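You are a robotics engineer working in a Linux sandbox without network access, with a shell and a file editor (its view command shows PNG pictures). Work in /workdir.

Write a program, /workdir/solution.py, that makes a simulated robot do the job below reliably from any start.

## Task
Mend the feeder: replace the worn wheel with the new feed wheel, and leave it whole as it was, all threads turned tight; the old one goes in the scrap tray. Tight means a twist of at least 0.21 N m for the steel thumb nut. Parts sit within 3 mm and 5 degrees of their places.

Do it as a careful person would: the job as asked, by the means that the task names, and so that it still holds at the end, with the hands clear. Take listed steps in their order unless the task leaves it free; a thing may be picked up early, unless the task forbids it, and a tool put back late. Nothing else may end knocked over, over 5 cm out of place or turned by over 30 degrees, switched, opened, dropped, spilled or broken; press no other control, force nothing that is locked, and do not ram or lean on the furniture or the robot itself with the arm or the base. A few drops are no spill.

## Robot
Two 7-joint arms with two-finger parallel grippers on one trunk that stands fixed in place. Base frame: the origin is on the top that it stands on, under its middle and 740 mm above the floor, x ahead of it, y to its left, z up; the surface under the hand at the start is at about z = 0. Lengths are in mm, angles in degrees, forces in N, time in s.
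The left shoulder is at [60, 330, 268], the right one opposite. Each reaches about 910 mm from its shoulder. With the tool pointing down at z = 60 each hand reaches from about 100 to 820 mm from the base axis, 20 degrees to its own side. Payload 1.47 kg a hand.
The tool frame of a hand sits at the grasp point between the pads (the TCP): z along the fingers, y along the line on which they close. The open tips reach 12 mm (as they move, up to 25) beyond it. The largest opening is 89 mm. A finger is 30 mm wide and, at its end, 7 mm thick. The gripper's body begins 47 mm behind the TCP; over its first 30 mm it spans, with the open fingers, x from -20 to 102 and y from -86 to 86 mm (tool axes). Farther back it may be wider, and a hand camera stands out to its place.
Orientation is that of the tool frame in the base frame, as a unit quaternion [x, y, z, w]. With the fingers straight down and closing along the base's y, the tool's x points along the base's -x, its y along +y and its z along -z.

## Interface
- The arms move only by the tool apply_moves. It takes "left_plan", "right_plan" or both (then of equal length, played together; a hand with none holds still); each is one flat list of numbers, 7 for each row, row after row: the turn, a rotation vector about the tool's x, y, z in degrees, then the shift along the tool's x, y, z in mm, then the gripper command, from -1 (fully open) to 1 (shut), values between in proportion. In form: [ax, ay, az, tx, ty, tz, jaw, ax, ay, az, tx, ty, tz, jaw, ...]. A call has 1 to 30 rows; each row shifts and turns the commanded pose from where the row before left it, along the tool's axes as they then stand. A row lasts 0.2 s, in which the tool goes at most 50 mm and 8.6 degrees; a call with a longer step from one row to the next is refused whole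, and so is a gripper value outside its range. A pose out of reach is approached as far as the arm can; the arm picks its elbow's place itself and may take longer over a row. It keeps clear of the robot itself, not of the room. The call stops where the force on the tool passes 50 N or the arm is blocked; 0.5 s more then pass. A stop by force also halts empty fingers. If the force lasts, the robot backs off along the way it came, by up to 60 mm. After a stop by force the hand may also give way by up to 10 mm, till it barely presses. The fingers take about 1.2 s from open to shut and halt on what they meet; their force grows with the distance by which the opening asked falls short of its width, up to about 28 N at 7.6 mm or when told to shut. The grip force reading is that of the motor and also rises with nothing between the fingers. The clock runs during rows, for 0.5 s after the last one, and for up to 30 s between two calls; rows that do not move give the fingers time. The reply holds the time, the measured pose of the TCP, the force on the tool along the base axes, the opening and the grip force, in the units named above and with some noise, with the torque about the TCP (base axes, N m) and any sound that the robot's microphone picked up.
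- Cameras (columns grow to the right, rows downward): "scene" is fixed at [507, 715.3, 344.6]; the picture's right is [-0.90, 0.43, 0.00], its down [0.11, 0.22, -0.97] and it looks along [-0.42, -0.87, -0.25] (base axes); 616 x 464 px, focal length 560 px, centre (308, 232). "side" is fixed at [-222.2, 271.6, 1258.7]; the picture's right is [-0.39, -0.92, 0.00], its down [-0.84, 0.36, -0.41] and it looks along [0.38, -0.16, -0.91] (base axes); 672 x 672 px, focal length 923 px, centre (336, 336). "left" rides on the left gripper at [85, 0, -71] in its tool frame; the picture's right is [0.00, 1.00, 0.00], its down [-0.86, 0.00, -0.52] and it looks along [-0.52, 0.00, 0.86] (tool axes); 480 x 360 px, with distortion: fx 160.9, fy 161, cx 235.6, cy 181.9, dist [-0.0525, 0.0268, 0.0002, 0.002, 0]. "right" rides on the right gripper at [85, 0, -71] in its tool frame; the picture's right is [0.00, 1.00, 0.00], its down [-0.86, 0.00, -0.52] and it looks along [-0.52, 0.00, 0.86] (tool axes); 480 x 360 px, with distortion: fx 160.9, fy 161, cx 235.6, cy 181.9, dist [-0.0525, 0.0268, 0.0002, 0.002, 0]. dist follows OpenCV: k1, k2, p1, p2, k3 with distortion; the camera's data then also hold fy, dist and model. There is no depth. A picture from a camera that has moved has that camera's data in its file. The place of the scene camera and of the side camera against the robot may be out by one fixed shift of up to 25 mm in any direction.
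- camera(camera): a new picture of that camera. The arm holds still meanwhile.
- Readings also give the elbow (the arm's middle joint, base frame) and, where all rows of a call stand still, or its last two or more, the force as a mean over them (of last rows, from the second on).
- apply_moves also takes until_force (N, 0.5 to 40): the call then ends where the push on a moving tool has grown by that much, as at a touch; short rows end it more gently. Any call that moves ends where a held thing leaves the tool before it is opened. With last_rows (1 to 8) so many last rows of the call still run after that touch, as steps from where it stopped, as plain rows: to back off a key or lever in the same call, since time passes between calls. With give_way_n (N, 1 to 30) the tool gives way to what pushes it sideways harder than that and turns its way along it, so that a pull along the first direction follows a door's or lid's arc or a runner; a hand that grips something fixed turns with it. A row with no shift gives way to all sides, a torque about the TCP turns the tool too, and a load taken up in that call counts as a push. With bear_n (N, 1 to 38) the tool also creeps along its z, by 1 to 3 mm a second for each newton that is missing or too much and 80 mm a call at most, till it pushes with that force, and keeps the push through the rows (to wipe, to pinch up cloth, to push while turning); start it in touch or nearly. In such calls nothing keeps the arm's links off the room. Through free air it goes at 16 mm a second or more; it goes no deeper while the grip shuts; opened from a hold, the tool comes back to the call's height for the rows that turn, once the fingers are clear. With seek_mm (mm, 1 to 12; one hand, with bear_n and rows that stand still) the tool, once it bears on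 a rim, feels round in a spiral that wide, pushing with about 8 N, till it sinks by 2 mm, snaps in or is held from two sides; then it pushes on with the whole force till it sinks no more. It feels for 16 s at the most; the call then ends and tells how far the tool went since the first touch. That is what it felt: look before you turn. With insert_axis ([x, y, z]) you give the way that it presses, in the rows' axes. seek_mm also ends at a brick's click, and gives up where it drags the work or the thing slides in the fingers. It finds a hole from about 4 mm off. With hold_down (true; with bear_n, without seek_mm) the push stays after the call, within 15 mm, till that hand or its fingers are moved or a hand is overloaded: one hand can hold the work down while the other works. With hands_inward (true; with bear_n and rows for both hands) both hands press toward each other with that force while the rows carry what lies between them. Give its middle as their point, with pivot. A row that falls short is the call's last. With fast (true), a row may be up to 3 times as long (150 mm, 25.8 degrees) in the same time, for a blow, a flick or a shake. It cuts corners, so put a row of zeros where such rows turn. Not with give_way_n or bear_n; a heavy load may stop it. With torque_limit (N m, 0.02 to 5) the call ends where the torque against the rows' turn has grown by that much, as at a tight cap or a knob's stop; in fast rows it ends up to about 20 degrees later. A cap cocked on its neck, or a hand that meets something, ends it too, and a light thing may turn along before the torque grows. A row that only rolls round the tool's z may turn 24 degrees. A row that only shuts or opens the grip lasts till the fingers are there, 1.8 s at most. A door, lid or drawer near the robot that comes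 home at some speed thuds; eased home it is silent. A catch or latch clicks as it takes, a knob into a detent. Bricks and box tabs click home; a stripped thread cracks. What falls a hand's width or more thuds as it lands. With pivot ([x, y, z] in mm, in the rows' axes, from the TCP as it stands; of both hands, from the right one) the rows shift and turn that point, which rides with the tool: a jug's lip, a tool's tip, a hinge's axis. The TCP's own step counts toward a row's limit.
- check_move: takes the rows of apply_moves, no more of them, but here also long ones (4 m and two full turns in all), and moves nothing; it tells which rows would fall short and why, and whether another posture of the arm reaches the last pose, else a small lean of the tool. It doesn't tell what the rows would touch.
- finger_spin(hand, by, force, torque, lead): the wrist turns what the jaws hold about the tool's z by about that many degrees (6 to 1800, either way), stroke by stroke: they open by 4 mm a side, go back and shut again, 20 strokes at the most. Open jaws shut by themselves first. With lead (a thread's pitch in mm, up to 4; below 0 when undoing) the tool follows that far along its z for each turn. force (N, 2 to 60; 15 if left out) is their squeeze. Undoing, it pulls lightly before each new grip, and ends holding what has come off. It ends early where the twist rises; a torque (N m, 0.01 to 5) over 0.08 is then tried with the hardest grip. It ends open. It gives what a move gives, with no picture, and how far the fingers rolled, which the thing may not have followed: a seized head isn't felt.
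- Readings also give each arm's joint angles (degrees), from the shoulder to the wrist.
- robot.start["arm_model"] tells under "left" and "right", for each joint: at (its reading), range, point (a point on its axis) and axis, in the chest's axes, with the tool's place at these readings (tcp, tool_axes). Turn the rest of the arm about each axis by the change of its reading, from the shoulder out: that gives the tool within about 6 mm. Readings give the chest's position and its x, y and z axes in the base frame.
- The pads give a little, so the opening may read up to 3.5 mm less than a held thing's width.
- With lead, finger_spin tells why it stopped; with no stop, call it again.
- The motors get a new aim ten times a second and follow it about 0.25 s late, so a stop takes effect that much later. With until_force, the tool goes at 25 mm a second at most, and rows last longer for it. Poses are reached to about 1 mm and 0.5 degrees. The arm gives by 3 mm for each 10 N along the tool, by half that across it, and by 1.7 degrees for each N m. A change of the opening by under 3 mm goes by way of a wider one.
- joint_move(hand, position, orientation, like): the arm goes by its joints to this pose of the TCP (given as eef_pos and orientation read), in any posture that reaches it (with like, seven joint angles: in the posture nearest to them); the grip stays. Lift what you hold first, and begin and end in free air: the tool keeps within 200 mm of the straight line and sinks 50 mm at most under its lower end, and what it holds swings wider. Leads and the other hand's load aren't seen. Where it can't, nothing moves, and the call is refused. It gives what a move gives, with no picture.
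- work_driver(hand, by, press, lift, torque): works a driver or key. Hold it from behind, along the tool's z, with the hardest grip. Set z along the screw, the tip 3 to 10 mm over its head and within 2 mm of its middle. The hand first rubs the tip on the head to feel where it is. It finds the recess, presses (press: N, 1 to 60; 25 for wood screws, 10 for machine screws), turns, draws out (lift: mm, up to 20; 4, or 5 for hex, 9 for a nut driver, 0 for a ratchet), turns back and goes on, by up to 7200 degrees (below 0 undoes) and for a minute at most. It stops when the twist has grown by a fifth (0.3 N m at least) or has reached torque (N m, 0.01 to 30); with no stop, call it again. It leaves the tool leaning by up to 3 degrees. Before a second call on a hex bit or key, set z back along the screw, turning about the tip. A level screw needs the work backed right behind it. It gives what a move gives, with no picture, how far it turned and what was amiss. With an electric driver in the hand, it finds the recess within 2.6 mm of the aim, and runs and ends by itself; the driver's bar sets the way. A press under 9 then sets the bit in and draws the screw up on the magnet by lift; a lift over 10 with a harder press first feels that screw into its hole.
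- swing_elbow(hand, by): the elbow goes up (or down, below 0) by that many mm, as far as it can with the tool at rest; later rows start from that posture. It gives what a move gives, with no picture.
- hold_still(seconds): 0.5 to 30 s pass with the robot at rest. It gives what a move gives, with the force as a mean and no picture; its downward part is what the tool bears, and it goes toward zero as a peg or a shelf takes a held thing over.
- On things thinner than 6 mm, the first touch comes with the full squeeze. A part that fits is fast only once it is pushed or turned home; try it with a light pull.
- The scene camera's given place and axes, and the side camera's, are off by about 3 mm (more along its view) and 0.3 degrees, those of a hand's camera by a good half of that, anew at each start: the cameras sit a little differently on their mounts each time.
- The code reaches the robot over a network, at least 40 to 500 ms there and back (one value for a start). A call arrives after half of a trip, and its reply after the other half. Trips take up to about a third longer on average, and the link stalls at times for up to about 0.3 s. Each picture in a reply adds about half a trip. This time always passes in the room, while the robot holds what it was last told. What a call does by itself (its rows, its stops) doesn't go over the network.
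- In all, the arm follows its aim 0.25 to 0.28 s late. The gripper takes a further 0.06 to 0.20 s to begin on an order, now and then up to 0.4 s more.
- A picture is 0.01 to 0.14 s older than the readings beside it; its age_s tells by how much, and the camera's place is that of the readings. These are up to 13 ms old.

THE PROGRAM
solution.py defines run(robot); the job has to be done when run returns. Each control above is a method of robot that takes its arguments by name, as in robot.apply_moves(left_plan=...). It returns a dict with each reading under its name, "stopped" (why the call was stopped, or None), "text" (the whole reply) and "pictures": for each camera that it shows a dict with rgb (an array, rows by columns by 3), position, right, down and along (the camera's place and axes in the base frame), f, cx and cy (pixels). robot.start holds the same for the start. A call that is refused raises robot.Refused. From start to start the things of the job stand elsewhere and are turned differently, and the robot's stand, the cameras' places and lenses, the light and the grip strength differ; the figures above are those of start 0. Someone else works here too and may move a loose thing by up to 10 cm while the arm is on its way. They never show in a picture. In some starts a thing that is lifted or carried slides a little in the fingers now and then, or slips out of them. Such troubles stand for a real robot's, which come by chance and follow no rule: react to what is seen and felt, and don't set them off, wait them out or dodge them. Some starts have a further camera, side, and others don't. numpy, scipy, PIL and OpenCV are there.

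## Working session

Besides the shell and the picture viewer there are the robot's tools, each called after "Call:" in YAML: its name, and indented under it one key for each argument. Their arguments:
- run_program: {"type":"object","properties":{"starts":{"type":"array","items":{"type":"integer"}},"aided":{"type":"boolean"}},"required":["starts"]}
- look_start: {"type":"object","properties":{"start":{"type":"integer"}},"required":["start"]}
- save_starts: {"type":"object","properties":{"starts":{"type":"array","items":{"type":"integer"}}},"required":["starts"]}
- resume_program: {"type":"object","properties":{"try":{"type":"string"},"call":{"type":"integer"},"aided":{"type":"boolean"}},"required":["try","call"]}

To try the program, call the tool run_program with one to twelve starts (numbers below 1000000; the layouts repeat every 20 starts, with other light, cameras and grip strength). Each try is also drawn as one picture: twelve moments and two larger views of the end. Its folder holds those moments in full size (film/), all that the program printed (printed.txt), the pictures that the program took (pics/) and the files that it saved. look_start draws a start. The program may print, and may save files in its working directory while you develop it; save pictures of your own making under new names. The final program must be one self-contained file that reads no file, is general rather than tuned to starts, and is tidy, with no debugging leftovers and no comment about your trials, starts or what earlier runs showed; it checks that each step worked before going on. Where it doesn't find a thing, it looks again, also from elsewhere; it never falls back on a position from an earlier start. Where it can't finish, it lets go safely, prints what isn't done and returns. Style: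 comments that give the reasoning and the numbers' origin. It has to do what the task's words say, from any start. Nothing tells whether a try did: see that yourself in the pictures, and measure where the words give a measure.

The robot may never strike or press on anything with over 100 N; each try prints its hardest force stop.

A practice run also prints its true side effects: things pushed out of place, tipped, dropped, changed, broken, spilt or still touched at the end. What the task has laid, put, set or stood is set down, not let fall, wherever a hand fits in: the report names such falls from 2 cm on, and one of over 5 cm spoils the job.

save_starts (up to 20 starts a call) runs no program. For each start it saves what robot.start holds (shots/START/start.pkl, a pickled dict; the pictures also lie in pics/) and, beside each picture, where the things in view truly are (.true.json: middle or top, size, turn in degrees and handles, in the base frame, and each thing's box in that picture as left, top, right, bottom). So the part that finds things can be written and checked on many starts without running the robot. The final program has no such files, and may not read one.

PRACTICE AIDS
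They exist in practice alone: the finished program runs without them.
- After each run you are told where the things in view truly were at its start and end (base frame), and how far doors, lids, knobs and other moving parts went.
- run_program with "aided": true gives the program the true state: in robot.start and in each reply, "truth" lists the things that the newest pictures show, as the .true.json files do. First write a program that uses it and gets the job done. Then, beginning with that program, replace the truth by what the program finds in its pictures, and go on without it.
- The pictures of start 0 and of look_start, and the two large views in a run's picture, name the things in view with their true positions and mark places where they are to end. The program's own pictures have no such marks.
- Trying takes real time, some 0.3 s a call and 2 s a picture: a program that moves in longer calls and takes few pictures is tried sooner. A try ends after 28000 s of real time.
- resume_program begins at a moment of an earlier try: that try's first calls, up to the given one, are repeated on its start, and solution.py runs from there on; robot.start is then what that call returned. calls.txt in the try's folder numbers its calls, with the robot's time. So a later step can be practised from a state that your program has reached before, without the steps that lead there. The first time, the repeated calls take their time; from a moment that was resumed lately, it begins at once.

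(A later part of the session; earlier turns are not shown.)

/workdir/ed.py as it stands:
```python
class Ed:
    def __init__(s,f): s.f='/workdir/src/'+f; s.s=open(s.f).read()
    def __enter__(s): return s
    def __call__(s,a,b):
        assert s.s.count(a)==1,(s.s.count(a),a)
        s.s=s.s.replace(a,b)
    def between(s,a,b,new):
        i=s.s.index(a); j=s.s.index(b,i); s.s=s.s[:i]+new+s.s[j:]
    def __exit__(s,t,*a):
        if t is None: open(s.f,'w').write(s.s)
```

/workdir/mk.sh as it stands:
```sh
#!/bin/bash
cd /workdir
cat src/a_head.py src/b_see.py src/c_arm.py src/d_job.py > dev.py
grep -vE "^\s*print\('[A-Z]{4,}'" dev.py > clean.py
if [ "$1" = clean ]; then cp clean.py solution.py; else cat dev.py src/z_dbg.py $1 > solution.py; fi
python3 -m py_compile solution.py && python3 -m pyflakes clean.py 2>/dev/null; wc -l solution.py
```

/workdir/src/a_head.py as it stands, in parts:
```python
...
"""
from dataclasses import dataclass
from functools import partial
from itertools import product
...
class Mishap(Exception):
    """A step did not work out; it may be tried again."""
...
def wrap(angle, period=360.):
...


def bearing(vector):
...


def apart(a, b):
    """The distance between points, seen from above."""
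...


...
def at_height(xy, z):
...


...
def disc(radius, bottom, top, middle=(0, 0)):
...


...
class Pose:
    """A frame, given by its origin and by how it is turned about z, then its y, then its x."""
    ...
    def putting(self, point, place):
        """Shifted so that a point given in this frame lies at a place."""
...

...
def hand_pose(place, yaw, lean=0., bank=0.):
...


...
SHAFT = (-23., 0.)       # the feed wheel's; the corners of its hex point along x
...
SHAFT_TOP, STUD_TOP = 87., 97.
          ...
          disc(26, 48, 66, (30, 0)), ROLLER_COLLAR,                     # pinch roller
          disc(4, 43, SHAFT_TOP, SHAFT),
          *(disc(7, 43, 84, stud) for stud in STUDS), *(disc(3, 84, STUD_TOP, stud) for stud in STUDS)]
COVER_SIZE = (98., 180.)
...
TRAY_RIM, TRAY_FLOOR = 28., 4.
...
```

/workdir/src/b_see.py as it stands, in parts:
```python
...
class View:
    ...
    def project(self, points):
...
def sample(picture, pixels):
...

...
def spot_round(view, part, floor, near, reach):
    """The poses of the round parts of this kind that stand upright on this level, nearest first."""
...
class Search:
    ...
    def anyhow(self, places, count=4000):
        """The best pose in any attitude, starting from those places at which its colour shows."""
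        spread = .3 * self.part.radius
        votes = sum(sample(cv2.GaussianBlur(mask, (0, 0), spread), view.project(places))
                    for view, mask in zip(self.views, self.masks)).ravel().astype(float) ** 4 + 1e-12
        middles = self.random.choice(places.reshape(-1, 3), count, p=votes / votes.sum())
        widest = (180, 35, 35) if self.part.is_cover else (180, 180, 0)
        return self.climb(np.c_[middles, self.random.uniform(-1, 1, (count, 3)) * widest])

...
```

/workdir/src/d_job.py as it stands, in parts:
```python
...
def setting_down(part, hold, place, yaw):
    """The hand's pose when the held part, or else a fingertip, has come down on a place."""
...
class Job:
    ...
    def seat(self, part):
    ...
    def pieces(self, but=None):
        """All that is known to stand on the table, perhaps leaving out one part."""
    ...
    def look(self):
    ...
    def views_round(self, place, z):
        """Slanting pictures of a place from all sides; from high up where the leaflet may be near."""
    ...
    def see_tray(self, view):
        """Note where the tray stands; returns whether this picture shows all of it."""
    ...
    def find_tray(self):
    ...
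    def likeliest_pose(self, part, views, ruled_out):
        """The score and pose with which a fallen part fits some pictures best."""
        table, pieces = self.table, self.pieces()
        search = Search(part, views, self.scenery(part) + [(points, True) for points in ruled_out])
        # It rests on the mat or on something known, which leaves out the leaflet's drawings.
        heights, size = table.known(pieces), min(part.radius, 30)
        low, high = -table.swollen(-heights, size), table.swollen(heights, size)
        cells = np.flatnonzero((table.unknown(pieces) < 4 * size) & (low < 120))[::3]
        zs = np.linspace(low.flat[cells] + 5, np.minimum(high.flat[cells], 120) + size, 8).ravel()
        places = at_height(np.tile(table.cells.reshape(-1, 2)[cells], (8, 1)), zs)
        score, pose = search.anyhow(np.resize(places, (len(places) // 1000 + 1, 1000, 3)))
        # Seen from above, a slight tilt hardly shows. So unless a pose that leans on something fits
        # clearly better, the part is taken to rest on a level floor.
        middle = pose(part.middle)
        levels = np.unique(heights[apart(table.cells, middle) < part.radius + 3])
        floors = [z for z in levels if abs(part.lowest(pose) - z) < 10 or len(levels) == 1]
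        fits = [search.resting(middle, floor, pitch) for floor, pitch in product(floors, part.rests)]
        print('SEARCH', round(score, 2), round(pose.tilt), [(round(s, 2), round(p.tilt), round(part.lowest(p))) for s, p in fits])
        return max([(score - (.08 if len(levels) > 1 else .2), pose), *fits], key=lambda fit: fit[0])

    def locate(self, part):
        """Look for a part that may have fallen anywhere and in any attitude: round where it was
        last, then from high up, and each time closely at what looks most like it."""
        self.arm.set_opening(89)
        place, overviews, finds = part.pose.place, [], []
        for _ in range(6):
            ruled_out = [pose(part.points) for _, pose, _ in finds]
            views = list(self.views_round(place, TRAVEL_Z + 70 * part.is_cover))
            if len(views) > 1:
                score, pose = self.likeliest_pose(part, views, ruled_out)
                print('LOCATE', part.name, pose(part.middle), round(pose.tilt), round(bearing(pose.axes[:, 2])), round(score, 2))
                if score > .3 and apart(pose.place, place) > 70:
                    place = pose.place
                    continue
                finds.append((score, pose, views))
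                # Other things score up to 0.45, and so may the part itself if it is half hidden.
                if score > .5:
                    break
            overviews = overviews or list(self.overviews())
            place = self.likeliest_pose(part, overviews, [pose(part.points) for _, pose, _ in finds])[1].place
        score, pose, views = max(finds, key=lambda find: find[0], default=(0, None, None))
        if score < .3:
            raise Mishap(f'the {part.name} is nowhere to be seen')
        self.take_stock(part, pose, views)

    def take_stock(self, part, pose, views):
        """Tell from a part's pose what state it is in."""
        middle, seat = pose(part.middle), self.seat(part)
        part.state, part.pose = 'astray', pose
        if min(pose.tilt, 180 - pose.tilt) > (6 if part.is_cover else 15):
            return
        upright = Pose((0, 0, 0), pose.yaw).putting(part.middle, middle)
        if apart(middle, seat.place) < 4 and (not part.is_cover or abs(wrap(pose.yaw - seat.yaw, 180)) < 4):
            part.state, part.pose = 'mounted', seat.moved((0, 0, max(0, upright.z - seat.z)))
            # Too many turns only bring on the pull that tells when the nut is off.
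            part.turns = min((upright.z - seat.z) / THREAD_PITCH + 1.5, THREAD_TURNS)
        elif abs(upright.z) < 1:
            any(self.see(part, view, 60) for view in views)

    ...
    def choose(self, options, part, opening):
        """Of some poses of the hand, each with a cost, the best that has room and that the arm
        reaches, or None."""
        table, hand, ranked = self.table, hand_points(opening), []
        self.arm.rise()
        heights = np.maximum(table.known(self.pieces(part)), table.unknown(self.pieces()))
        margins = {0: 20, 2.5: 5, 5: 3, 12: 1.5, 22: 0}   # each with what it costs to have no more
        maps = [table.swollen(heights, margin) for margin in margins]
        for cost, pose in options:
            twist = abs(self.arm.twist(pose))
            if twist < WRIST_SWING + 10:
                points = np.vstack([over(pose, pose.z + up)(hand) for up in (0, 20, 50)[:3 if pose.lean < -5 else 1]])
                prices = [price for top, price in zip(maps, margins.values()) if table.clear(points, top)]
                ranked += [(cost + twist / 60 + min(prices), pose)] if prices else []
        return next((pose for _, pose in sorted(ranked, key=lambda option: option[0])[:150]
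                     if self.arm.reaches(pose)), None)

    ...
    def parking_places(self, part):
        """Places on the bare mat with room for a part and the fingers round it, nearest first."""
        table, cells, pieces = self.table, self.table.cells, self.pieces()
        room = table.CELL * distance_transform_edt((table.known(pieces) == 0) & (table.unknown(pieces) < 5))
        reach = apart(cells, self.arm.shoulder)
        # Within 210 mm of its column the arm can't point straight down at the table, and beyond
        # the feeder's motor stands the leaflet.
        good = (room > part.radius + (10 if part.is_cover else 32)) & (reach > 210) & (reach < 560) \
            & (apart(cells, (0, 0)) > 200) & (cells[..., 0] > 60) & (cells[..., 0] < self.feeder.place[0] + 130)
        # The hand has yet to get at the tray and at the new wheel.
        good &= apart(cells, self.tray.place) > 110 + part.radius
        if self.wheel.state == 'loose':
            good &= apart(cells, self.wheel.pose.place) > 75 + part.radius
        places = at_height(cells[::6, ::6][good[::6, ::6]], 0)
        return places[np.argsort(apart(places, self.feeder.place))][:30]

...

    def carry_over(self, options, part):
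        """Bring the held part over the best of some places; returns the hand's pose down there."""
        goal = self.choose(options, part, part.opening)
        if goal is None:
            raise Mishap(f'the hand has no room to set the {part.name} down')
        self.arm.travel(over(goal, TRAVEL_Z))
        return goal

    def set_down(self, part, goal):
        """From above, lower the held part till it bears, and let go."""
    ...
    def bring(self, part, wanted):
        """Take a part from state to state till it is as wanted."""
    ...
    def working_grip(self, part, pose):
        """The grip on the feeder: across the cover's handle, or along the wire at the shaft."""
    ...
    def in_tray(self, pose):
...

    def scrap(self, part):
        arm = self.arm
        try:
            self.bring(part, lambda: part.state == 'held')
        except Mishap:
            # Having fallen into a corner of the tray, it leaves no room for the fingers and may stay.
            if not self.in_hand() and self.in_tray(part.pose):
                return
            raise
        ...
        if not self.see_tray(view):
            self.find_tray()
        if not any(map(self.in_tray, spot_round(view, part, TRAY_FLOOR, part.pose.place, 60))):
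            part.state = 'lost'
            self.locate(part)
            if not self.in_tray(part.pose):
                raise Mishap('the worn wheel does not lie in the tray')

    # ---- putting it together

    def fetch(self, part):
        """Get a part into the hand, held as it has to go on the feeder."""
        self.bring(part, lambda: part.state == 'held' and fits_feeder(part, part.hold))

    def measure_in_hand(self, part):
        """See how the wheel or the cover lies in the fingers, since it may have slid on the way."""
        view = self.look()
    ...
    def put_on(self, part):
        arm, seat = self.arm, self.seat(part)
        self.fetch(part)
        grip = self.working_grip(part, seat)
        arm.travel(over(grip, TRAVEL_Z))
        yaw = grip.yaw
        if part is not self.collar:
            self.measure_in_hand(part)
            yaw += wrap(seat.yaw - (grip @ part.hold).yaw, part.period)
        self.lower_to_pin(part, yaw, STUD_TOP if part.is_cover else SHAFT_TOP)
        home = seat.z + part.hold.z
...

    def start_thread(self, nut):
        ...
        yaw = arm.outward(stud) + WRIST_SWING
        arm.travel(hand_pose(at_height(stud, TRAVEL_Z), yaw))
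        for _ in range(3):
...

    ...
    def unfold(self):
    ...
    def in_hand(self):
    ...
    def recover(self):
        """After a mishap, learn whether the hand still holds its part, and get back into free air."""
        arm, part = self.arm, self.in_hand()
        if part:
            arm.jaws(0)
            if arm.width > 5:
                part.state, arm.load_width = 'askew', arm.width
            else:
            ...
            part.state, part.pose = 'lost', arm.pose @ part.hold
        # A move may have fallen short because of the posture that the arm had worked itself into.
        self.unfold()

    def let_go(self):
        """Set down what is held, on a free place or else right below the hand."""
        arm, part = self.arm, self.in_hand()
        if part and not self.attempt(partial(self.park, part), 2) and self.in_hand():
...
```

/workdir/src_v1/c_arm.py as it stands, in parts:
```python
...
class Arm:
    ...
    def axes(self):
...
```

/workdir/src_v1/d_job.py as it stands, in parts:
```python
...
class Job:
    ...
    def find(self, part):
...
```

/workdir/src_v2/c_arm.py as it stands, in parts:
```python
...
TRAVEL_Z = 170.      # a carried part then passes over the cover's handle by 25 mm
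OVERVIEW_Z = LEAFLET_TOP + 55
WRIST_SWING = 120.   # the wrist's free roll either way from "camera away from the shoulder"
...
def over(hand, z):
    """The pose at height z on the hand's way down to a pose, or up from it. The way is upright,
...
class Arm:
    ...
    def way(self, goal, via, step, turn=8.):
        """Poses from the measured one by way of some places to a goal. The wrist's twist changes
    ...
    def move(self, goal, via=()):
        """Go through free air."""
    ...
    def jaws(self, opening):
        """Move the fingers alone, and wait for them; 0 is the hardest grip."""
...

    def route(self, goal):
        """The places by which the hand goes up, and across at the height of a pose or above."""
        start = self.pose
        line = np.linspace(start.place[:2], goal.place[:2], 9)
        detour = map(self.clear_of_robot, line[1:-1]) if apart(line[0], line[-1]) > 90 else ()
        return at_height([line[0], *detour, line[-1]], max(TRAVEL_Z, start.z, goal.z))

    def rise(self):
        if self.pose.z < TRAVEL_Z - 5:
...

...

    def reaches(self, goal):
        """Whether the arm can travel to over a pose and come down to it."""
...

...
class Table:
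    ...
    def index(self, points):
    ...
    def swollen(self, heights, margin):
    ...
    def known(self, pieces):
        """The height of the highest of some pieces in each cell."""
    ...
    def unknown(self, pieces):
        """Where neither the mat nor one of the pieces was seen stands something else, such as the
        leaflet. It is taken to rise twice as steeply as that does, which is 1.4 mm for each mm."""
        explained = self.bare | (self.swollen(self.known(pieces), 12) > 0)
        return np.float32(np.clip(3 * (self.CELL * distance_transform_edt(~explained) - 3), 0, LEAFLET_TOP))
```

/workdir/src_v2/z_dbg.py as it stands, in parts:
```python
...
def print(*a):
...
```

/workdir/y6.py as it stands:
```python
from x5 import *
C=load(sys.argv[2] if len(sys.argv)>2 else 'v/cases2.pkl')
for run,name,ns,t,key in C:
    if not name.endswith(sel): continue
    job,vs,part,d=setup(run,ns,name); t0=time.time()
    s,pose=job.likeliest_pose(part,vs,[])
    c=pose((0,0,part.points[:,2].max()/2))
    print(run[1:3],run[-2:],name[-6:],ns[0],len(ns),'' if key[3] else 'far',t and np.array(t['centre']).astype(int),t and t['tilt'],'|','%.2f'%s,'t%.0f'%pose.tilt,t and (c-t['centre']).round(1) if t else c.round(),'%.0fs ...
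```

```bash
cd /workdir && cat > e32.py <<'E'
from ed import Ed
with Ed('a_head.py') as e:
    e("from dataclasses import dataclass\n", "from contextlib import suppress\nfrom dataclasses import dataclass\n")
    e("""          disc(4, 43, SHAFT_TOP, SHAFT),
""", """          disc(8, 43, 48, SHAFT), disc(4, 48, SHAFT_TOP, SHAFT),
""")
with Ed('b_see.py') as e:
    e("""        spread = .3 * self.part.radius
        votes = sum(sample(cv2.GaussianBlur(mask, (0, 0), spread), view.project(places))
                    for view, mask in zip(self.views, self.masks)).ravel().astype(float) ** 4 + 1e-12
""", """        # A spot of about its size counts, a wide expanse of the colour does not.
        spots = [np.subtract(*(cv2.GaussianBlur(mask, (0, 0), k * self.part.radius) for k in (.25, .75)))
                 for mask in self.masks]
        votes = sum(sample(spot.clip(0), view.project(places)) for view, spot in zip(self.views, spots))
        votes = votes.ravel().astype(float) ** 4 + 1e-12
""")
with Ed('c_arm.py') as e:
    e("""OVERVIEW_Z =""", """LOW_Z = 137.         # and here over the studs by 12 mm
OVERVIEW_Z =""")
    e("""    def route(self, goal):
        \"\"\"The places by which the hand goes up, and across at the height of a pose or above.\"\"\"
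""", """    def route(self, goal, z=TRAVEL_Z):
        \"\"\"The places by which the hand goes up, and across to a pose at height z or above.\"\"\"
""")
    e("max(TRAVEL_Z, start.z, goal.z))", "max(z, start.z, goal.z))")
    e.between("    def rise(self):", "    def reaches", '''    def rise(self, z=TRAVEL_Z):
        if self.pose.z < z - 3:
            self.move(over(self.pose, z))

    def travel(self, goal, z=TRAVEL_Z):
        """Go to a pose at height z or above, and turn the hand on the way across."""
        self.rise(z)
        route = self.route(goal, z)
        self.move(goal.putting((0, 0, 0), route[-1]), route)
        if route[-1, 2] > goal.z + 5:
            self.move(goal)

''')
    e("""It is taken to rise twice as steeply as that does, which is 1.4 mm for each mm.""", """That rises by 1.4 mm for each mm; to be safe, 2 are reckoned with.""")
    e("np.clip(3 * (self.CELL", "np.clip(2 * (self.CELL")
with Ed('d_job.py') as e:
    e("table.unknown(pieces) < 4 * size", "table.unknown(pieces) < 2 * size")
    e.between("        place, overviews, finds = part.pose.place, [], []", "    def take_stock", '''        place, overviews, finds = part.pose.place, [], []
        for _ in range(6):
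            views = list(self.views_round(place, TRAVEL_Z + 70 * part.is_cover))
            if len(views) > 1:
                score, pose = self.likeliest_pose(part, views, [pose for _, pose, _ in finds])
                print('LOCATE', part.name, pose(part.middle), round(pose.tilt), round(bearing(pose.axes[:, 2])), round(score, 2))
                if apart(pose.place, place) < 70:
                    finds.append((score, pose, views))
                    # Other things score up to 0.3, and the part not much more if it is half hidden.
                    if score > .45:
                        break
                elif score > .3:
                    place = pose.place
                    continue
            overviews = overviews or list(self.overviews())
            place = self.likeliest_pose(part, overviews, [pose for _, pose, _ in finds] + [Pose(place)])[1].place
        score, pose, views = max(finds, key=lambda find: find[0], default=(0, None, None))
        if score < .3:
            raise Mishap(f'the {part.name} is nowhere to be seen')
        self.take_stock(part, pose, views)

''')
    e("[(points, True) for points in ruled_out]", "[(pose(part.points), True) for pose in ruled_out]")
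    e("""        self.arm.rise()
        heights = np.maximum""", """        self.arm.rise(LOW_Z)
        heights = np.maximum""")
    e("return places[np.argsort(apart(places, self.feeder.place))][:30]", "return places[np.argsort(apart(places, self.seat(part).place))][:30]")
    e("""    def carry_over(self, options, part):
""", '''    def carry_to(self, part, goal):
        """Bring the held part over a pose of the hand. A round part that slips bounces and rolls
        the farther the higher it was, so it goes low where nothing tall is on the way."""
        arm, table = self.arm, self.table
        tall = table.swollen(table.known(self.pieces()), part.radius + 25) > STUD_TOP
        low = part.state == 'held' and not part.is_cover and not tall[table.index(arm.route(goal))].any()
        z = LOW_Z if low else TRAVEL_Z
        arm.travel(over(goal, z), z)

    def carry_over(self, options, part):
''')
    e("""        self.arm.travel(over(goal, TRAVEL_Z))
        return goal
""", """        self.carry_to(part, goal)
        return goal
""")
    e("""        grip = self.working_grip(part, seat)
        arm.travel(over(grip, TRAVEL_Z))
""", """        grip = self.working_grip(part, seat)
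        self.carry_to(part, grip)
""")
    e("arm.travel(hand_pose(at_height(stud, TRAVEL_Z), yaw))", "self.carry_to(nut, hand_pose(stud, yaw))")
    e.between("    def scrap(self, part):", "    # ---- putting it together", '''    def lay_in_tray(self, part):
        """Set the held part down in the tray, which may have been moved since it was last seen."""
        for _ in range(5):
            planned = self.tray
            shifts, yaws = ((0, 0), (0, 20), (0, -20), (12, 0), (-12, 0)), planned.yaw + np.arange(0, 360, 30)
            options = [(np.hypot(*shift) / 12, setting_down(part, part.hold, planned((*shift, TRAY_FLOOR)), yaw))
                       for shift, yaw in product(shifts, yaws)]
            goal = self.carry_over(options, part)
            self.arm.rise()
            if not self.see_tray(self.look()):
                self.find_tray()
            if apart(self.tray.place, planned.place) < 8 and abs(wrap(self.tray.yaw - planned.yaw, 180)) < 8:
                self.carry_to(part, goal)
                return self.set_down(part, goal)
        raise Mishap('the tray is not where it was seen')

    def scrap(self, part):
        try:
            self.bring(part, lambda: part.state == 'held' or part.state == 'loose' and self.in_tray(part.pose))
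        except Mishap:
            # Having fallen into a corner of the tray, it leaves no room for the fingers and may stay.
            if not self.in_hand() and self.in_tray(part.pose):
                return
            raise
        if self.in_hand():
            self.lay_in_tray(part)
        view = self.look()
        if not self.see_tray(view):
            self.find_tray()
        if not any(map(self.in_tray, spot_round(view, part, TRAY_FLOOR, part.pose.place, 60))):
            part.state = 'lost'
            self.locate(part)
            if not self.in_tray(part.pose):
                raise Mishap('the worn wheel does not lie in the tray')

''')
    e("""        arm, part = self.arm, self.in_hand()
        if part:
            arm.jaws(0)
""", """        arm, part = self.arm, self.in_hand()
        first_mishap = part and part.state == 'held'
        if part:
            arm.jaws(0)
""")
    e("""        # A move may have fallen short because of the posture that the arm had worked itself into.
        self.unfold()
""", """        # A move may have fallen short because of the posture that the arm had worked itself into.
        # Unfolding takes the hand high up, so with a part in it that is left for a second mishap.
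        if not (first_mishap and self.in_hand()):
            with suppress(self.robot.Refused):
                self.unfold()
""")
E
python3 e32.py && ./mk.sh && (python3 y6.py nut > v/o1.txt &  python3 y6.py nut v/cases.pkl > v/o2.txt; python3 y6.py cover v/cases.pkl >> v/o2.txt; wait); cat v/o1.txt v/o2.txt | cut -c1-90
```

```text
1554 solution.py
25 60 mb nut 6 4 far [ 25 -34   8] 180 | 0.16 t50 [ 338.7 -513.9    3.1] 6s 0.25 158 [((0.
25 60 mb nut 10 6 far [ 25 -34   8] 180 | 0.28 t50 [460.7 179.9   3.1] 8s 0.29 47 [((0.17)
25 60 mb nut 16 4 far [ 25 -34   8] 180 | 0.21 t50 [428.9 -32.9   3.1] 6s 0.26 78 [((0.13)
25 60 mb nut 24 4 far [ 25 -34   8] 180 | 0.19 t90 [599.4 -81.1   4.8] 6s 0.2 115 [((0.16)
25 60 mb nut 96 4 far [ 25 -34   8] 180 | 0.21 t50 [487.  -68.6   3.1] 6s 0.2 52 [((0.15),
25 63 mb nut 6 4  [190 -47   8] 180 | 0.67 t180 [-0.9  1.4  0. ] 5s 0.73 6 [((0.34), 0, 0)
25 63 mb nut 10 4  [263 262  13] 90 | 0.58 t90 [-0.1  1.6 -0.2] 6s 0.6 93 [((0.42), 0, 0),
25 63 mb nut 14 4  [229 -25  11] 50 | 0.62 t50 [-0.2  1.2  0.1] 5s 0.7 48 [((0.58), 0, 0),
25 63 mb nut 18 4  [230 -26   8] 0 | 0.73 t0 [-0.5  0.3  0. ] 5s 0.75 173 [((0.73), 0, 0),
25 63 mb nut 107 4  [190 -94   8] 0 | 0.70 t0 [ 0.4 -0.4  0. ] 5s 0.72 174 [((0.7), 0, 0),
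25 66 mb nut 7 4 far [254 531   8] 0 | 0.27 t0 [ 1.  -1.1  0. ] 5s 0.28 175 [((0.27), 0, 0
25 66 mb nut 11 4 far [254 531   8] 0 | 0.24 t50 [-432.1 -297.6    3.1] 6s 0.3 136 [((0.2)
25 66 mb nut 15 4 far [254 531   8] 0 | 0.19 t90 [-457.  -290.6    4.8] 6s 0.26 129 [((0.1
25 66 mb nut 19 6 far [254 531   8] 0 | 0.39 t50 [ 0.7 -1.4  3.1] 8s 0.42 144 [((0.36), 0,
25 66 mb nut 25 4 far [254 531   8] 0 | 0.30 t0 [ 1.1 -0.3  0. ] 6s 0.35 60 [((0.3), 0, 0)
25 66 mb nut 29 4 far [254 531   8] 0 | 0.40 t0 [ 1.1 -1.2  0. ] 6s 0.44 4 [((0.4), 0, 0),
25 66 mb nut 37 4 far [254 531   8] 0 | 0.24 t50 [ 0.7 -7.2  3.1] 5s 0.25 163 [((0.23), 0,
25 66 mb nut 47 4 far [254 531   8] 0 | 0.20 t90 [-437.5 -343.2    4.8] 6s 0.25 112 [((0.1
25 66 mb nut 59 4 far [254 531   8] 0 | 0.22 t180 [2.1 4.9 0. ] 6s 0.26 50 [((0.21), 0, 0)
25 71 mb nut 6 4 far [ 54 102   8] 180 | 0.59 t180 [ 0.7 -0.8 -0. ] 6s 0.63 169 [((0.39), 
25 71 mb nut 10 4  [ 54 102   8] 180 | 0.69 t180 [ 0.5 -0.6  0. ] 5s 0.73 10 [((0.44), 0, 
25 71 mb nut 14 4  [186 181   8] 0 | 0.66 t0 [-0.2 -1.5  0. ] 5s 0.7 10 [((0.66), 0, 0), (
25 71 mb nut 22 4  [226 -28   8] 0 | 0.63 t0 [ 0.3 -0.9  0. ] 5s 0.66 7 [((0.63), 0, 0), (
25 73 mb nut 6 4  [133 -23   8] 0 | 0.72 t0 [-0.2 -0.2  0. ] 4s 0.76 177 [((0.72), 0, 0), 
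25 73 mb nut 10 4 far [ 75 288   8] 0 | 0.33 t47 [ 282.1 -185.7   42.8] 5s 0.53 47 [((0.11
25 73 mb nut 14 4 far [ 75 288   8] 0 | 0.20 t50 [452.6 -97.1   3.1] 5s 0.23 138 [((0.16),
25 73 mb nut 18 6 far [ 75 288   8] 0 | 0.42 t55 [ 3.2 -4.8  3.5] 3s 0.5 55 []
25 73 mb nut 40 4 far [ 75 288   8] 0 | 0.27 t62 [ 3.5 -3.9  4.2] 2s 0.35 62 []
25 73 mb nut 122 4 far [ 75 288   8] 0 | 0.27 t50 [ 255.1 -160.6   59.1] 5s 0.28 66 [((0.1
25 74 mb nut 7 4  [307 416   8] 0 | 0.76 t0 [-0.2  0.6  0. ] 6s 0.79 5 [((0.76), 0, 0), ((
25 76 mb nut 6 4 far [ 99 266   8] 0 | 0.43 t0 [-0.  -0.7  0. ] 6s 0.47 172 [((0.43), 0, 0
25 76 mb nut 10 4  [ 99 266   8] 0 | 0.65 t0 [-0.2  0.2  0. ] 6s 0.69 176 [((0.65), 0, 0),
25 76 mb nut 14 4 far [-36  66   8] 0 | 0.41 t0 [2.7 0.8 0. ] 6s 0.48 62 [((0.41), 0, 0), 
25 76 mb nut 18 6 far [-36  66   8] 0 | 0.55 t180 [-3.4 -1.4  0. ] 8s 0.56 9 [((0.54), 0, 
25 76 mb nut 24 4  [-36  66   8] 0 | 0.52 t180 [-1.7 -1.2 -0. ] 6s 0.56 170 [((0.49), 0, 0
25 77 mb nut 7 4  [369 254  13] 90 | 0.51 t95 [ 0.9  0.2 -3.4] 6s 0.59 95 [((0.41), 0, 0),
25 77 mb nut 11 4  [349 292   8] 0 | 0.69 t0 [ 1.3 -0.5  0. ] 6s 0.76 164 [((0.69), 0, 0),
25 77 mb nut 39 4 far [483 104  12] 61 | 0.36 t50 [ 0.8 -1.2 -0.9] 6s 0.39 59 [((0.27), 0,
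25 77 mb nut 43 4  [483 104  12] 61 | 0.50 t50 [ 1.2 -0.7 -0.9] 5s 0.55 57 [((0.48), 0, 0)
25 77 mb nut 51 4  [488 108  11] 50 | 0.56 t50 [ 0.9 -0.1  0.1] 5s 0.6 46 [((0.52), 0, 0),
25 77 mb nut 55 4  [493 113  11] 50 | 0.65 t50 [1.  0.1 0.1] 6s 0.7 45 [((0.58), 0, 0), ((
22 61 mb nut 6 3  [307 222  97] 0 | 0.65 t0 [-0.1  0.8 -1. ] 5s 0.68 166 [((0.65), 0, 88),
22 61 mb nut 15 3 far [307 222  97] 0 | 0.18 t50 [-216.1   41.   -85.9] 4s 0.25 43 [((0.15
22 61 mb nut 87 3  [276 129  97] 1 | 0.71 t0 [ 0.1  0.1 -1. ] 4s 0.72 3 [((0.71), 0, 88), 
22 61 mb nut 102 3  [307 222  96] 1 | 0.56 t0 [0.3 0.5 0. ] 4s 0.59 7 [((0.56), 0, 88), ((
22 62 mb nut 6 3  [214 133 100] 50 | 0.47 t50 [ 0.6 -0.4 -0.9] 4s 0.49 56 [((0.36), 0, 88)
22 62 mb nut 42 3 far [214 133 100] 50 | 0.30 t50 [-188.4  233.1  -88.9] 5s 0.32 134 [((0.
22 62 mb nut 78 3  [215 133  99] 51 | 0.57 t90 [-71.1 186.  -86.2] 4s 0.63 100 [((0.51), 0
22 62 mb nut 81 3  [143 317  13] 90 | 0.54 t90 [-0.7 -0.3 -0.2] 4s 0.55 93 [((0.37), 0, 0)
22 64 mb nut 6 3 far [159 -95   8] 180 | 0.45 t180 [0.9 0.5 0. ] 5s 0.45 179 [((0.41), 0, 
22 64 mb nut 69 3  [296  86  97] 1 | 0.71 t0 [ 0.8  0.1 -1. ] 5s 0.73 6 [((0.71), 0, 88), 
22 64 mb nut 78 3  [159 -95   8] 180 | 0.78 t180 [0.6 0.2 0. ] 3s 0.79 176 [((0.47), 0, 0)
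22 64 mb nut 81 3  [281 281   8] 180 | 0.78 t180 [ 1.  -0.3  0. ] 3s 0.79 4 [((0.48), 0, 0
22 64 mb nut 84 3  [346 292   8] 180 | 0.79 t180 [ 0.3 -0.1  0. ] 4s 0.8 176 [((0.47), 0, 
22 64 mb nut 87 3  [291 285   8] 180 | 0.79 t180 [0.7 0.4 0. ] 4s 0.8 176 [((0.46), 0, 0),
22 68 mb nut 6 3  [312 -57  11] 50 | 0.67 t50 [-0.6  0.   0.1] 4s 0.69 47 [((0.54), 0, 0),
22 68 mb nut 9 3  [199  94   8] 0 | 0.78 t0 [-0.7 -0.2  0. ] 4s 0.8 166 [((0.78), 0, 0), (
22 68 mb nut 12 3  [337 247  11] 50 | 0.69 t50 [-0.6 -0.2  0.1] 4s 0.72 49 [((0.61), 0, 0)
22 68 mb nut 15 3  [186  98   8] 0 | 0.77 t0 [-0.4 -1.   0. ] 4s 0.79 4 [((0.77), 0, 0), (
22 68 mb nut 18 3  [350 248  13] 90 | 0.56 t90 [-0.8 -0.7 -0.2] 4s 0.58 94 [((0.37), 0, 0)
22 68 mb nut 21 3 far [350 248  13] 90 | 0.54 t90 [ 0.3 -1.3 -0.2] 4s 0.58 158 [((0.5), 0,
22 68 mb nut 81 3  [470 150   8] 0 | 0.66 t0 [-0.3 -0.7  0. ] 4s 0.67 2 [((0.66), 0, 0), (
23 57 mb nut 6 3  [344 318  11] 50 | 0.71 t50 [0.3 0.6 0.1] 4s 0.76 46 [((0.63), 0, 0), ((
23 57 mb nut 9 3  [353 291   8] 0 | 0.72 t0 [0. 0. 0.] 4s 0.75 3 [((0.72), 0, 0), ((0.58),
23 57 mb nut 12 3  [350 291  11] 50 | 0.70 t50 [ 0.2 -0.1  0.1] 4s 0.75 47 [((0.66), 0, 0)
23 57 mb nut 15 3  [352 288   8] 0 | 0.72 t0 [-0.5 -0.2  0. ] 4s 0.75 167 [((0.72), 0, 0),
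23 57 mb nut 18 3  [354 281   8] 0 | 0.67 t0 [-0.   0.1  0. ] 4s 0.7 6 [((0.67), 0, 0), ((
23 57 mb nut 27 3  [348 289  11] 50 | 0.72 t50 [ 0.  -0.   0.1] 4s 0.76 46 [((0.61), 0, 0)
23 57 mb nut 30 3  [348 290   8] 0 | 0.71 t0 [ 0.2 -0.4  0. ] 4s 0.76 171 [((0.71), 0, 0),
23 57 mb nut 33 3  [410 280   8] 0 | 0.71 t0 [-0.3 -0.5  0. ] 4s 0.75 167 [((0.71), 0, 0),
23 57 mb nut 39 3  [348 289   8] 0 | 0.71 t0 [ 0.5 -0.1  0. ] 4s 0.75 173 [((0.71), 0, 0),
23 57 mb nut 42 3  [344 286   8] 0 | 0.72 t0 [0.2 0.4 0. ] 4s 0.74 6 [((0.72), 0, 0), ((0.
23 57 mb nut 45 3  [344 287   8] 0 | 0.72 t0 [-0.3 -0.3  0. ] 4s 0.74 9 [((0.72), 0, 0), (
23 57 mb nut 48 3  [351 292  13] 90 | 0.64 t90 [-0.4  0.8 -0.2] 4s 0.66 94 [((0.44), 0, 0)
23 57 mb nut 51 3  [358 296   8] 0 | 0.74 t0 [ 0.2 -0.1  0. ] 3s 0.76 173 [((0.74), 0, 0),
23 57 mb nut 60 3  [353 277  11] 50 | 0.73 t50 [0.2 0.1 0.1] 4s 0.77 43 [((0.67), 0, 0), (
23 57 mb nut 66 3  [357 280   8] 0 | 0.67 t0 [-0.3  0.4  0. ] 4s 0.68 8 [((0.67), 0, 0), (
22 61 cover 168 3  [295 184 104] 6 | 0.75 t6 [ 0.4  0.1 -0.1] 5s 0.83 6 [((0.57), 0, 83), 
22 61 cover 171 3  [285 406  14] 0 | 0.89 t0 [ 0.5 -0.2 -0.5] 3s 0.89 1 [((0.89), 0, 0)]
22 61 cover 176 3  [168 228  17] 4 | 0.71 t0 [ 0.4  0.5 -3.5] 3s 0.77 13 [((0.71), 0, 0)]
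22 62 cover 153 3  [193 130  97] 1 | 0.81 t0 [-0.1 -1.2 -0.5] 5s 0.81 1 [((0.81), 0, 83), 
22 64 cover 90 3  [286 113  97] 24 | 0.82 t25 [ 0.4 -0.2 -0.2] 4s 0.9 25 [((0.36), 0, 56),
22 64 cover 93 3  [386 379  14] 0 | 0.92 t0 [ 0.6  0.1 -0.5] 3s 0.92 0 [((0.92), 0, 0)]
22 64 cover 96 3  [382 380  14] 0 | 0.92 t0 [-0.2  0.2 -0.5] 3s 0.92 1 [((0.92), 0, 0)]
22 64 cover 99 3  [374 379  14] 0 | 0.92 t0 [ 0.3 -0.  -0.5] 3s 0.92 1 [((0.92), 0, 0)]
22 64 cover 111 3  [379 380  14] 0 | 0.92 t0 [ 0.5 -0.1 -0.5] 3s 0.92 0 [((0.92), 0, 0)]
22 64 cover 114 3  [374 381  14] 0 | 0.92 t0 [ 0.7 -0.5 -0.5] 2s 0.92 2 [((0.92), 0, 0)]
22 64 cover 117 3  [381 379  14] 0 | 0.92 t0 [ 0.6  0.7 -0.5] 3s 0.92 1 [((0.92), 0, 0)]
22 68 cover 84 3  [419 -63  34] 27 | 0.81 t27 [-0.3 -0.7 -0.2] 4s 0.89 27 [((0.39), 0, 0),
22 68 cover 90 3  [477 472  14] 0 | 0.91 t0 [-1.1 -0.9 -0.5] 3s 0.91 0 [((0.91), 0, 0)]
22 68 cover 95 3  [460 -87  17] 3 | 0.67 t0 [-0.7 -0.8 -3.5] 3s 0.75 6 [((0.67), 0, 0)]
22 68 cover 101 3  [274 335  14] 0 | 0.92 t0 [-0.7 -0.6 -0.5] 3s 0.92 0 [((0.92), 0, 0)]
22 68 cover 106 3  [336 102  96] 18 | 0.77 t18 [-0.  -0.2 -0.1] 5s 0.85 18 [((0.38), 0, 56
22 68 cover 109 3  [473 472  14] 0 | 0.91 t0 [-0.6 -1.1 -0.5] 3s 0.91 1 [((0.91), 0, 0)]
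23 49 cover 21 3  [257 455  14] 0 | 0.91 t0 [-1.3 -1.7 -0.5] 3s 0.91 1 [((0.91), 0, 0)]
```

```bash
cd /workdir && cat > e33.py <<'E'
from ed import Ed
with Ed('d_job.py') as e:
    e("return max([(score - (.08 if len(levels) > 1 else .2), pose), *fits], key=lambda fit: fit[0])",
      "return max(fits + [(score - .08, pose)] * (len(levels) > 1), key=lambda fit: fit[0])")
    e("""        place, overviews, finds = part.pose.place, [], []
""", """        place, overviews, finds, searched = part.pose.place, [], [], []
""")
    e("""self.likeliest_pose(part, views, [pose for _, pose, _ in finds])
""", """self.likeliest_pose(part, views, [find[1] for find in finds])
""")
    e("""            place = self.likeliest_pose(part, overviews, [pose for _, pose, _ in finds] + [Pose(place)])[1].place
""", """            searched.append(Pose(place))
            place = self.likeliest_pose(part, overviews, searched + [find[1] for find in finds])[1].place
""")
E
python3 e33.py && ./mk.sh src/z_drop.py
```

```text
1589 solution.py
```

Call:
run_program:
  starts: [93,80,86,96,91,94,97,83]
  aided: true

```text
start 93: the program ran to its end; ended at 1329 s after 595 calls; force stops 4, the hardest at 58 N; side effects: none; picture: runs/026_start93/film.png
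truly, at the start (base frame, mm): feeder cover middle [193.0, 130.0, 98.0], turned -90.0 degrees; feed wheel middle [58.0, 237.0, 9.0], turned -20.0 degrees; pinch roller middle [223.0, 130.0, 57.0], turned -90.0 degrees; steel thumb nut middle [162.0, 202.0, 97.0], turned -90.0 degrees; steel thumb nut middle [162.0, 58.0, 97.0], turned -90.0 degrees; worn wheel middle [170.0, 130.0, 57.0], turned -90.0 degrees; scrap tray top [110.0, -185.0, 4.0], turned -55.0 degrees; leaflet middle [425.0, 129.0, 133.0], turned -94.0 degrees
truly, at the end (base frame, mm): feeder cover middle [194.0, 129.0, 97.0], turned -90.0 degrees; feed wheel middle [170.0, 130.0, 57.0], turned 152.0 degrees; pinch roller middle [223.0, 130.0, 57.0], turned -90.0 degrees; brass collar middle [223.0, 130.0, 75.0], turned -90.0 degrees; steel thumb nut middle [275.0, 305.0, 8.0], turned -120.0 degrees; steel thumb nut middle [-13.0, -21.0, 8.0], turned -168.0 degrees; worn wheel middle [116.0, -181.0, 13.0], turned -84.0 degrees; scrap tray top [110.0, -187.0, 4.0], turned -55.0 degrees; leaflet middle [530.0, 166.0, 133.0], turned -83.0 degrees
[324 #151] Trouble: the part slipped in the fingers.
[491 #246] Trouble: the part slipped in the fingers.
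[743 #384] Trouble: the part slipped in the fingers.
[983 #475] Trouble: the first thumb nut is nowhere to be seen.
[1261 #567] Trouble: the left arm did not get to [490. -28.  75.]: stopped in row 2 (left hand): the force on the tool passed its limit at 50 N (the readings are from after the stop); the commanded pose is now the measured one.
[1278 #575] Trouble: the left arm did not get to [490. -28.  75.]: stopped in row 3 (left hand): the force on the tool passed its limit at 50 N (the readings are from after the stop); the commanded pose is now the measured one.
[1298 #583] Trouble: the left arm did not get to [490. -28.  75.]: stopped in row 3 (left hand): the force on the tool passed its limit at 58 N (the readings are from after the stop); the commanded pose is now the measured one.
[1318 #591] Trouble: the left arm did not get to [490. -28.  75.]: stopped in row 3 (left hand): the force on the tool passed its limit at 50 N (the readings are from after the stop); the commanded pose is now the measured one.
[1329 #595] Not done: screw on the first thumb nut; screw on the second thumb nut; tighten the first thumb nut; tighten the second thumb nut.

start 80: the program ran to its end; ended at 1276 s after 787 calls; force stops 0; side effects: none; picture: runs/026_start80/film.png
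truly, at the start (base frame, mm): feeder cover middle [193.0, 130.0, 98.0], turned -90.0 degrees; feed wheel middle [303.0, 8.0, 9.0], turned -126.0 degrees; pinch roller middle [223.0, 130.0, 57.0], turned -90.0 degrees; steel thumb nut middle [162.0, 202.0, 97.0], turned -90.0 degrees; steel thumb nut middle [162.0, 58.0, 97.0], turned -90.0 degrees; worn wheel middle [170.0, 130.0, 57.0], turned -90.0 degrees; scrap tray top [258.0, -168.0, 4.0], turned -69.0 degrees; leaflet middle [493.0, 121.0, 133.0], turned -86.0 degrees; scrap tray middle [258.0, -168.0, 14.0], turned -69.0 degrees
truly, at the end (base frame, mm): feeder cover middle [193.0, 130.0, 97.0], turned -89.0 degrees; feed wheel middle [170.0, 130.0, 57.0], turned -31.0 degrees; pinch roller middle [223.0, 130.0, 57.0], turned -90.0 degrees; steel thumb nut middle [162.0, 202.0, 97.0], turned 152.0 degrees; steel thumb nut middle [162.0, 58.0, 97.0], turned 116.0 degrees; worn wheel middle [260.0, -163.0, 13.0], turned -68.0 degrees; scrap tray top [258.0, -168.0, 4.0], turned -69.0 degrees; leaflet middle [493.0, 121.0, 133.0], turned -86.0 degrees; scrap tray middle [258.0, -168.0, 14.0], turned -69.0 degrees
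[297 #165] Trouble: the part slipped in the fingers.
[425 #237] Trouble: the part slipped in the fingers.
[539 #305] Trouble: the part slipped in the fingers.
[618 #354] Trouble: the part slipped in the fingers.
[777 #461] Trouble: the part slipped in the fingers.
[996 #586] Trouble: the part slipped in the fingers.
[1276 #787] The feeder is mended.

start 86: the program ran to its end; ended at 569 s after 315 calls; force stops 0; side effects: none; picture: runs/026_start86/film.png
truly, at the start (base frame, mm): feeder cover middle [243.0, 180.0, 98.0], turned -90.0 degrees; feed wheel middle [77.0, 218.0, 9.0], turned -60.0 degrees; pinch roller middle [273.0, 180.0, 57.0], turned -90.0 degrees; steel thumb nut middle [212.0, 252.0, 97.0], turned -90.0 degrees; steel thumb nut middle [212.0, 108.0, 97.0], turned -90.0 degrees; worn wheel middle [220.0, 180.0, 57.0], turned -90.0 degrees; scrap tray top [180.0, -135.0, 4.0], turned -47.0 degrees; leaflet middle [524.0, 127.0, 133.0], turned -91.0 degrees; scrap tray middle [180.0, -135.0, 14.0], turned -47.0 degrees
truly, at the end (base frame, mm): feeder cover middle [271.0, 371.0, 14.0], turned -2.0 degrees; feed wheel middle [77.0, 218.0, 9.0], turned -60.0 degrees; pinch roller middle [273.0, 180.0, 57.0], turned -90.0 degrees; brass collar middle [220.0, 180.0, 75.0], turned -90.0 degrees; brass collar middle [273.0, 180.0, 75.0], turned -90.0 degrees; steel thumb nut middle [277.0, 391.0, 8.0], turned -31.0 degrees; steel thumb nut middle [197.0, 20.0, 8.0], turned -28.0 degrees; worn wheel middle [220.0, 180.0, 57.0], turned -90.0 degrees; scrap tray top [180.0, -135.0, 4.0], turned -47.0 degrees; leaflet middle [524.0, 127.0, 133.0], turned -91.0 degrees; scrap tray middle [180.0, -135.0, 14.0], turned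 -47.0 degrees
[319 #172] Trouble: the part slipped in the fingers.
[363 #200] Trouble: the fingers did not close on the cover.
[411 #227] Trouble: the fingers did not close on the cover.
[458 #254] Trouble: the fingers did not close on the cover.
[509 #282] Trouble: the fingers did not close on the cover.
[558 #310] Trouble: the fingers did not close on the cover.
[569 #315] Not done: take off the cover; take off the collar; scrap the worn wheel; put on the feed wheel; put on the collar; put on the cover; screw on the first thumb nut; screw on the second thumb nut; tighten the first thumb nut; tighten the second thumb nut.

start 96: the program ran to its end; ended at 1054 s after 675 calls; force stops 0; side effects: none; picture: runs/026_start96/film.png
truly, at the start (base frame, mm): feeder cover middle [343.0, 180.0, 98.0], turned -90.0 degrees; feed wheel middle [190.0, 53.0, 9.0], turned 98.0 degrees; steel thumb nut middle [312.0, 252.0, 97.0], turned -90.0 degrees; steel thumb nut middle [312.0, 108.0, 97.0], turned -90.0 degrees; worn wheel middle [320.0, 180.0, 57.0], turned -90.0 degrees; scrap tray top [296.0, -136.0, 4.0], turned -95.0 degrees; scrap tray middle [296.0, -136.0, 14.0], turned -95.0 degrees; leaflet middle [583.0, 133.0, 133.0], turned -91.0 degrees
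truly, at the end (base frame, mm): feeder cover middle [343.0, 180.0, 98.0], turned -90.0 degrees; feed wheel middle [320.0, 180.0, 57.0], turned 150.0 degrees; steel thumb nut middle [312.0, 252.0, 97.0], turned 126.0 degrees; steel thumb nut middle [312.0, 108.0, 97.0], turned 86.0 degrees; worn wheel middle [298.0, -132.0, 13.0], turned -94.0 degrees; scrap tray top [296.0, -136.0, 4.0], turned -95.0 degrees; leaflet middle [583.0, 133.0, 133.0], turned -91.0 degrees; scrap tray middle [296.0, -136.0, 14.0], turned -95.0 degrees
[304 #179] Trouble: the part slipped in the fingers.
[406 #250] Trouble: the part slipped in the fingers.
[506 #320] Trouble: the part slipped in the fingers.
[652 #416] Trouble: the part slipped in the fingers.
[1054 #675] The feeder is mended.

start 91: the program ran to its end; ended at 1047 s after 570 calls; force stops 0; side effects: none; picture: runs/026_start91/film.png
truly, at the start (base frame, mm): feeder cover middle [343.0, 80.0, 98.0], turned -90.0 degrees; feed wheel middle [116.0, -38.0, 9.0], turned 42.0 degrees; steel thumb nut middle [312.0, 152.0, 97.0], turned -90.0 degrees; steel thumb nut middle [312.0, 8.0, 97.0], turned -90.0 degrees; worn wheel middle [320.0, 80.0, 57.0], turned -90.0 degrees; scrap tray top [325.0, -136.0, 4.0], turned 166.0 degrees; leaflet middle [596.0, -81.0, 133.0], turned -97.0 degrees; scrap tray middle [325.0, -136.0, 14.0], turned 166.0 degrees
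truly, at the end (base frame, mm): feeder cover middle [344.0, 80.0, 97.0], turned -90.0 degrees; feed wheel middle [320.0, 80.0, 57.0], turned 90.0 degrees; steel thumb nut middle [95.0, 401.0, 8.0], turned 161.0 degrees; steel thumb nut middle [312.0, 8.0, 97.0], turned -103.0 degrees; worn wheel middle [325.0, -138.0, 13.0], turned 167.0 degrees; scrap tray top [326.0, -136.0, 4.0], turned 166.0 degrees; scrap tray middle [326.0, -136.0, 14.0], turned 166.0 degrees; leaflet middle [596.0, -81.0, 133.0], turned -97.0 degrees
[393 #208] Trouble: the part slipped in the fingers.
[546 #294] Trouble: the part slipped in the fingers.
[845 #456] Trouble: the part slipped in the fingers.
[896 #490] Trouble: the fingers have no room at the second thumb nut.
[930 #509] Trouble: the fingers have no room at the second thumb nut.
[962 #528] Trouble: the fingers have no room at the second thumb nut.
[996 #547] Trouble: the fingers have no room at the second thumb nut.
[1030 #567] Trouble: the fingers have no room at the second thumb nut.
[1047 #570] Not done: screw on the second thumb nut; tighten the first thumb nut; tighten the second thumb nut.

start 94: the program ran to its end; ended at 1373 s after 853 calls; force stops 1, the hardest at 50 N; side effects: none; picture: runs/026_start94/film.png
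truly, at the start (base frame, mm): feeder cover middle [293.0, 230.0, 98.0], turned -90.0 degrees; feed wheel middle [395.0, 3.0, 9.0], turned -62.0 degrees; pinch roller middle [323.0, 230.0, 57.0], turned -90.0 degrees; brass collar middle [270.0, 230.0, 75.0], turned -90.0 degrees; steel thumb nut middle [262.0, 302.0, 97.0], turned -90.0 degrees; steel thumb nut middle [262.0, 158.0, 97.0], turned -90.0 degrees; worn wheel middle [270.0, 230.0, 57.0], turned -90.0 degrees; scrap tray top [250.0, -53.0, 4.0], turned -97.0 degrees; leaflet middle [531.0, 273.0, 133.0], turned -88.0 degrees; scrap tray middle [250.0, -53.0, 14.0], turned -97.0 degrees
truly, at the end (base frame, mm): feeder cover middle [328.0, 532.0, 14.0], turned 41.0 degrees; feed wheel middle [270.0, 230.0, 57.0], turned 31.0 degrees; pinch roller middle [323.0, 231.0, 57.0], turned -86.0 degrees; brass collar middle [270.0, 230.0, 75.0], turned -82.0 degrees; brass collar middle [323.0, 230.0, 75.0], turned -86.0 degrees; steel thumb nut middle [260.0, 423.0, 8.0], turned -43.0 degrees; steel thumb nut middle [305.0, 65.0, 8.0], turned -149.0 degrees; worn wheel middle [255.0, -51.0, 13.0], turned -127.0 degrees; scrap tray top [250.0, -53.0, 4.0], turned -97.0 degrees; scrap tray middle [250.0, -53.0, 14.0], turned -97.0 degrees; leaflet middle [531.0, 273.0, 133.0], turned -88.0 degrees
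[366 #231] Trouble: the part slipped in the fingers.
[431 #273] Trouble: the part slipped in the fingers.
[527 #346] Trouble: the part slipped in the fingers.
[689 #449] Trouble: the fingers did not close on the collar.
[853 #552] Trouble: the fingers did not close on the collar.
[1009 #646] Trouble: the fingers have no room at the collar.
[1179 #746] Trouble: the fingers did not close on the collar.
[1358 #848] Trouble: the fingers did not close on the collar.
[1372 #853] Not done: put on the collar; put on the cover; screw on the first thumb nut; screw on the second thumb nut; tighten the first thumb nut; tighten the second thumb nut.

start 97: the program ran to its end; ended at 826 s after 539 calls; force stops 0; side effects: none; picture: runs/026_start97/film.png
truly, at the start (base frame, mm): feeder cover middle [343.0, 130.0, 98.0], turned -90.0 degrees; feed wheel middle [173.0, 125.0, 9.0], turned -156.0 degrees; pinch roller middle [373.0, 130.0, 57.0], turned -90.0 degrees; steel thumb nut middle [312.0, 202.0, 97.0], turned -90.0 degrees; steel thumb nut middle [312.0, 58.0, 97.0], turned -90.0 degrees; worn wheel middle [320.0, 130.0, 57.0], turned -90.0 degrees; scrap tray top [148.0, -72.0, 4.0], turned -163.0 degrees; leaflet middle [613.0, 191.0, 133.0], turned -98.0 degrees; scrap tray middle [148.0, -72.0, 14.0], turned -163.0 degrees
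truly, at the end (base frame, mm): feeder cover middle [409.0, 365.0, 14.0], turned 6.0 degrees; feed wheel middle [320.0, 130.0, 57.0], turned 29.0 degrees; pinch roller middle [373.0, 130.0, 57.0], turned -90.0 degrees; brass collar middle [376.0, 4.0, 10.0], turned -93.0 degrees; brass collar middle [373.0, 130.0, 75.0], turned -90.0 degrees; steel thumb nut middle [306.0, 290.0, 8.0], turned 73.0 degrees; steel thumb nut middle [304.0, -39.0, 8.0], turned 12.0 degrees; worn wheel middle [152.0, -69.0, 13.0], turned -168.0 degrees; scrap tray top [147.0, -72.0, 4.0], turned -163.0 degrees; scrap tray middle [147.0, -72.0, 14.0], turned -163.0 degrees; leaflet middle [613.0, 191.0, 133.0], turned -98.0 degrees
[304 #189] Trouble: the part slipped in the fingers.
[452 #297] Trouble: the part slipped in the fingers.
[586 #390] Trouble: the part slipped in the fingers.
[643 #429] Trouble: the fingers did not close on the collar.
[683 #455] Trouble: the fingers did not close on the collar.
[727 #482] Trouble: the fingers did not close on the collar.
[772 #509] Trouble: the fingers did not close on the collar.
[815 #534] Trouble: the fingers did not close on the collar.
[826 #539] Not done: put on the collar; put on the cover; screw on the first thumb nut; screw on the second thumb nut; tighten the first thumb nut; tighten the second thumb nut.

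start 83: the program ran to its end; ended at 749 s after 372 calls; force stops 5, the hardest at 75 N; side effects: none; picture: runs/026_start83/film.png
truly, at the start (base frame, mm): feeder cover middle [143.0, 130.0, 98.0], turned -90.0 degrees; feed wheel middle [136.0, -68.0, 9.0], turned 161.0 degrees; pinch roller middle [173.0, 130.0, 57.0], turned -90.0 degrees; steel thumb nut middle [112.0, 202.0, 97.0], turned -90.0 degrees; steel thumb nut middle [112.0, 58.0, 97.0], turned -90.0 degrees; scrap tray top [178.0, -239.0, 4.0], turned -87.0 degrees; leaflet middle [432.0, 118.0, 133.0], turned -95.0 degrees; scrap tray middle [178.0, -239.0, 14.0], turned -87.0 degrees
truly, at the end (base frame, mm): feeder cover middle [184.0, 500.0, 14.0], turned 53.0 degrees; feed wheel middle [136.0, -68.0, 9.0], turned 161.0 degrees; pinch roller middle [173.0, 130.0, 57.0], turned -90.0 degrees; brass collar middle [261.0, 259.0, 9.0], turned -109.0 degrees; brass collar middle [173.0, 130.0, 75.0], turned -90.0 degrees; steel thumb nut middle [230.0, -25.0, 8.0], turned 168.0 degrees; worn wheel middle [173.0, -67.0, 21.0], turned -90.0 degrees; scrap tray top [178.0, -239.0, 4.0], turned -87.0 degrees; leaflet middle [412.0, 150.0, 133.0], turned -96.0 degrees
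[322 #172] Trouble: the part slipped in the fingers.
[405 #213] Trouble: the left arm did not get to [440.   3. 170.]: stopped in row 4 (left hand): the force on the tool passed its limit at 66 N (the readings are from after the stop); the commanded pose is now the measured one.
[489 #252] Trouble: the left arm did not get to [440.  34. 170.]: stopped in row 4 (left hand): the force on the tool passed its limit at 75 N (the readings are from after the stop); the commanded pose is now the measured one.
[572 #291] Trouble: the left arm did not get to [440.  61. 170.]: stopped in row 4 (left hand): the force on the tool passed its limit at 67 N (the readings are from after the stop); the commanded pose is now the measured one.
[656 #330] Trouble: the left arm did not get to [440.  83. 170.]: stopped in row 4 (left hand): the force on the tool passed its limit at 50 N (the readings are from after the stop); the commanded pose is now the measured one.
[742 #369] Trouble: the left arm did not get to [440.  74. 170.]: stopped in row 4 (left hand): the force on the tool passed its limit at 51 N (the readings are from after the stop); the commanded pose is now the measured one.
[749 #372] Not done: scrap the worn wheel; put on the feed wheel; put on the collar; put on the cover; screw on the first thumb nut; screw on the second thumb nut; tighten the first thumb nut; tighten the second thumb nut.
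```

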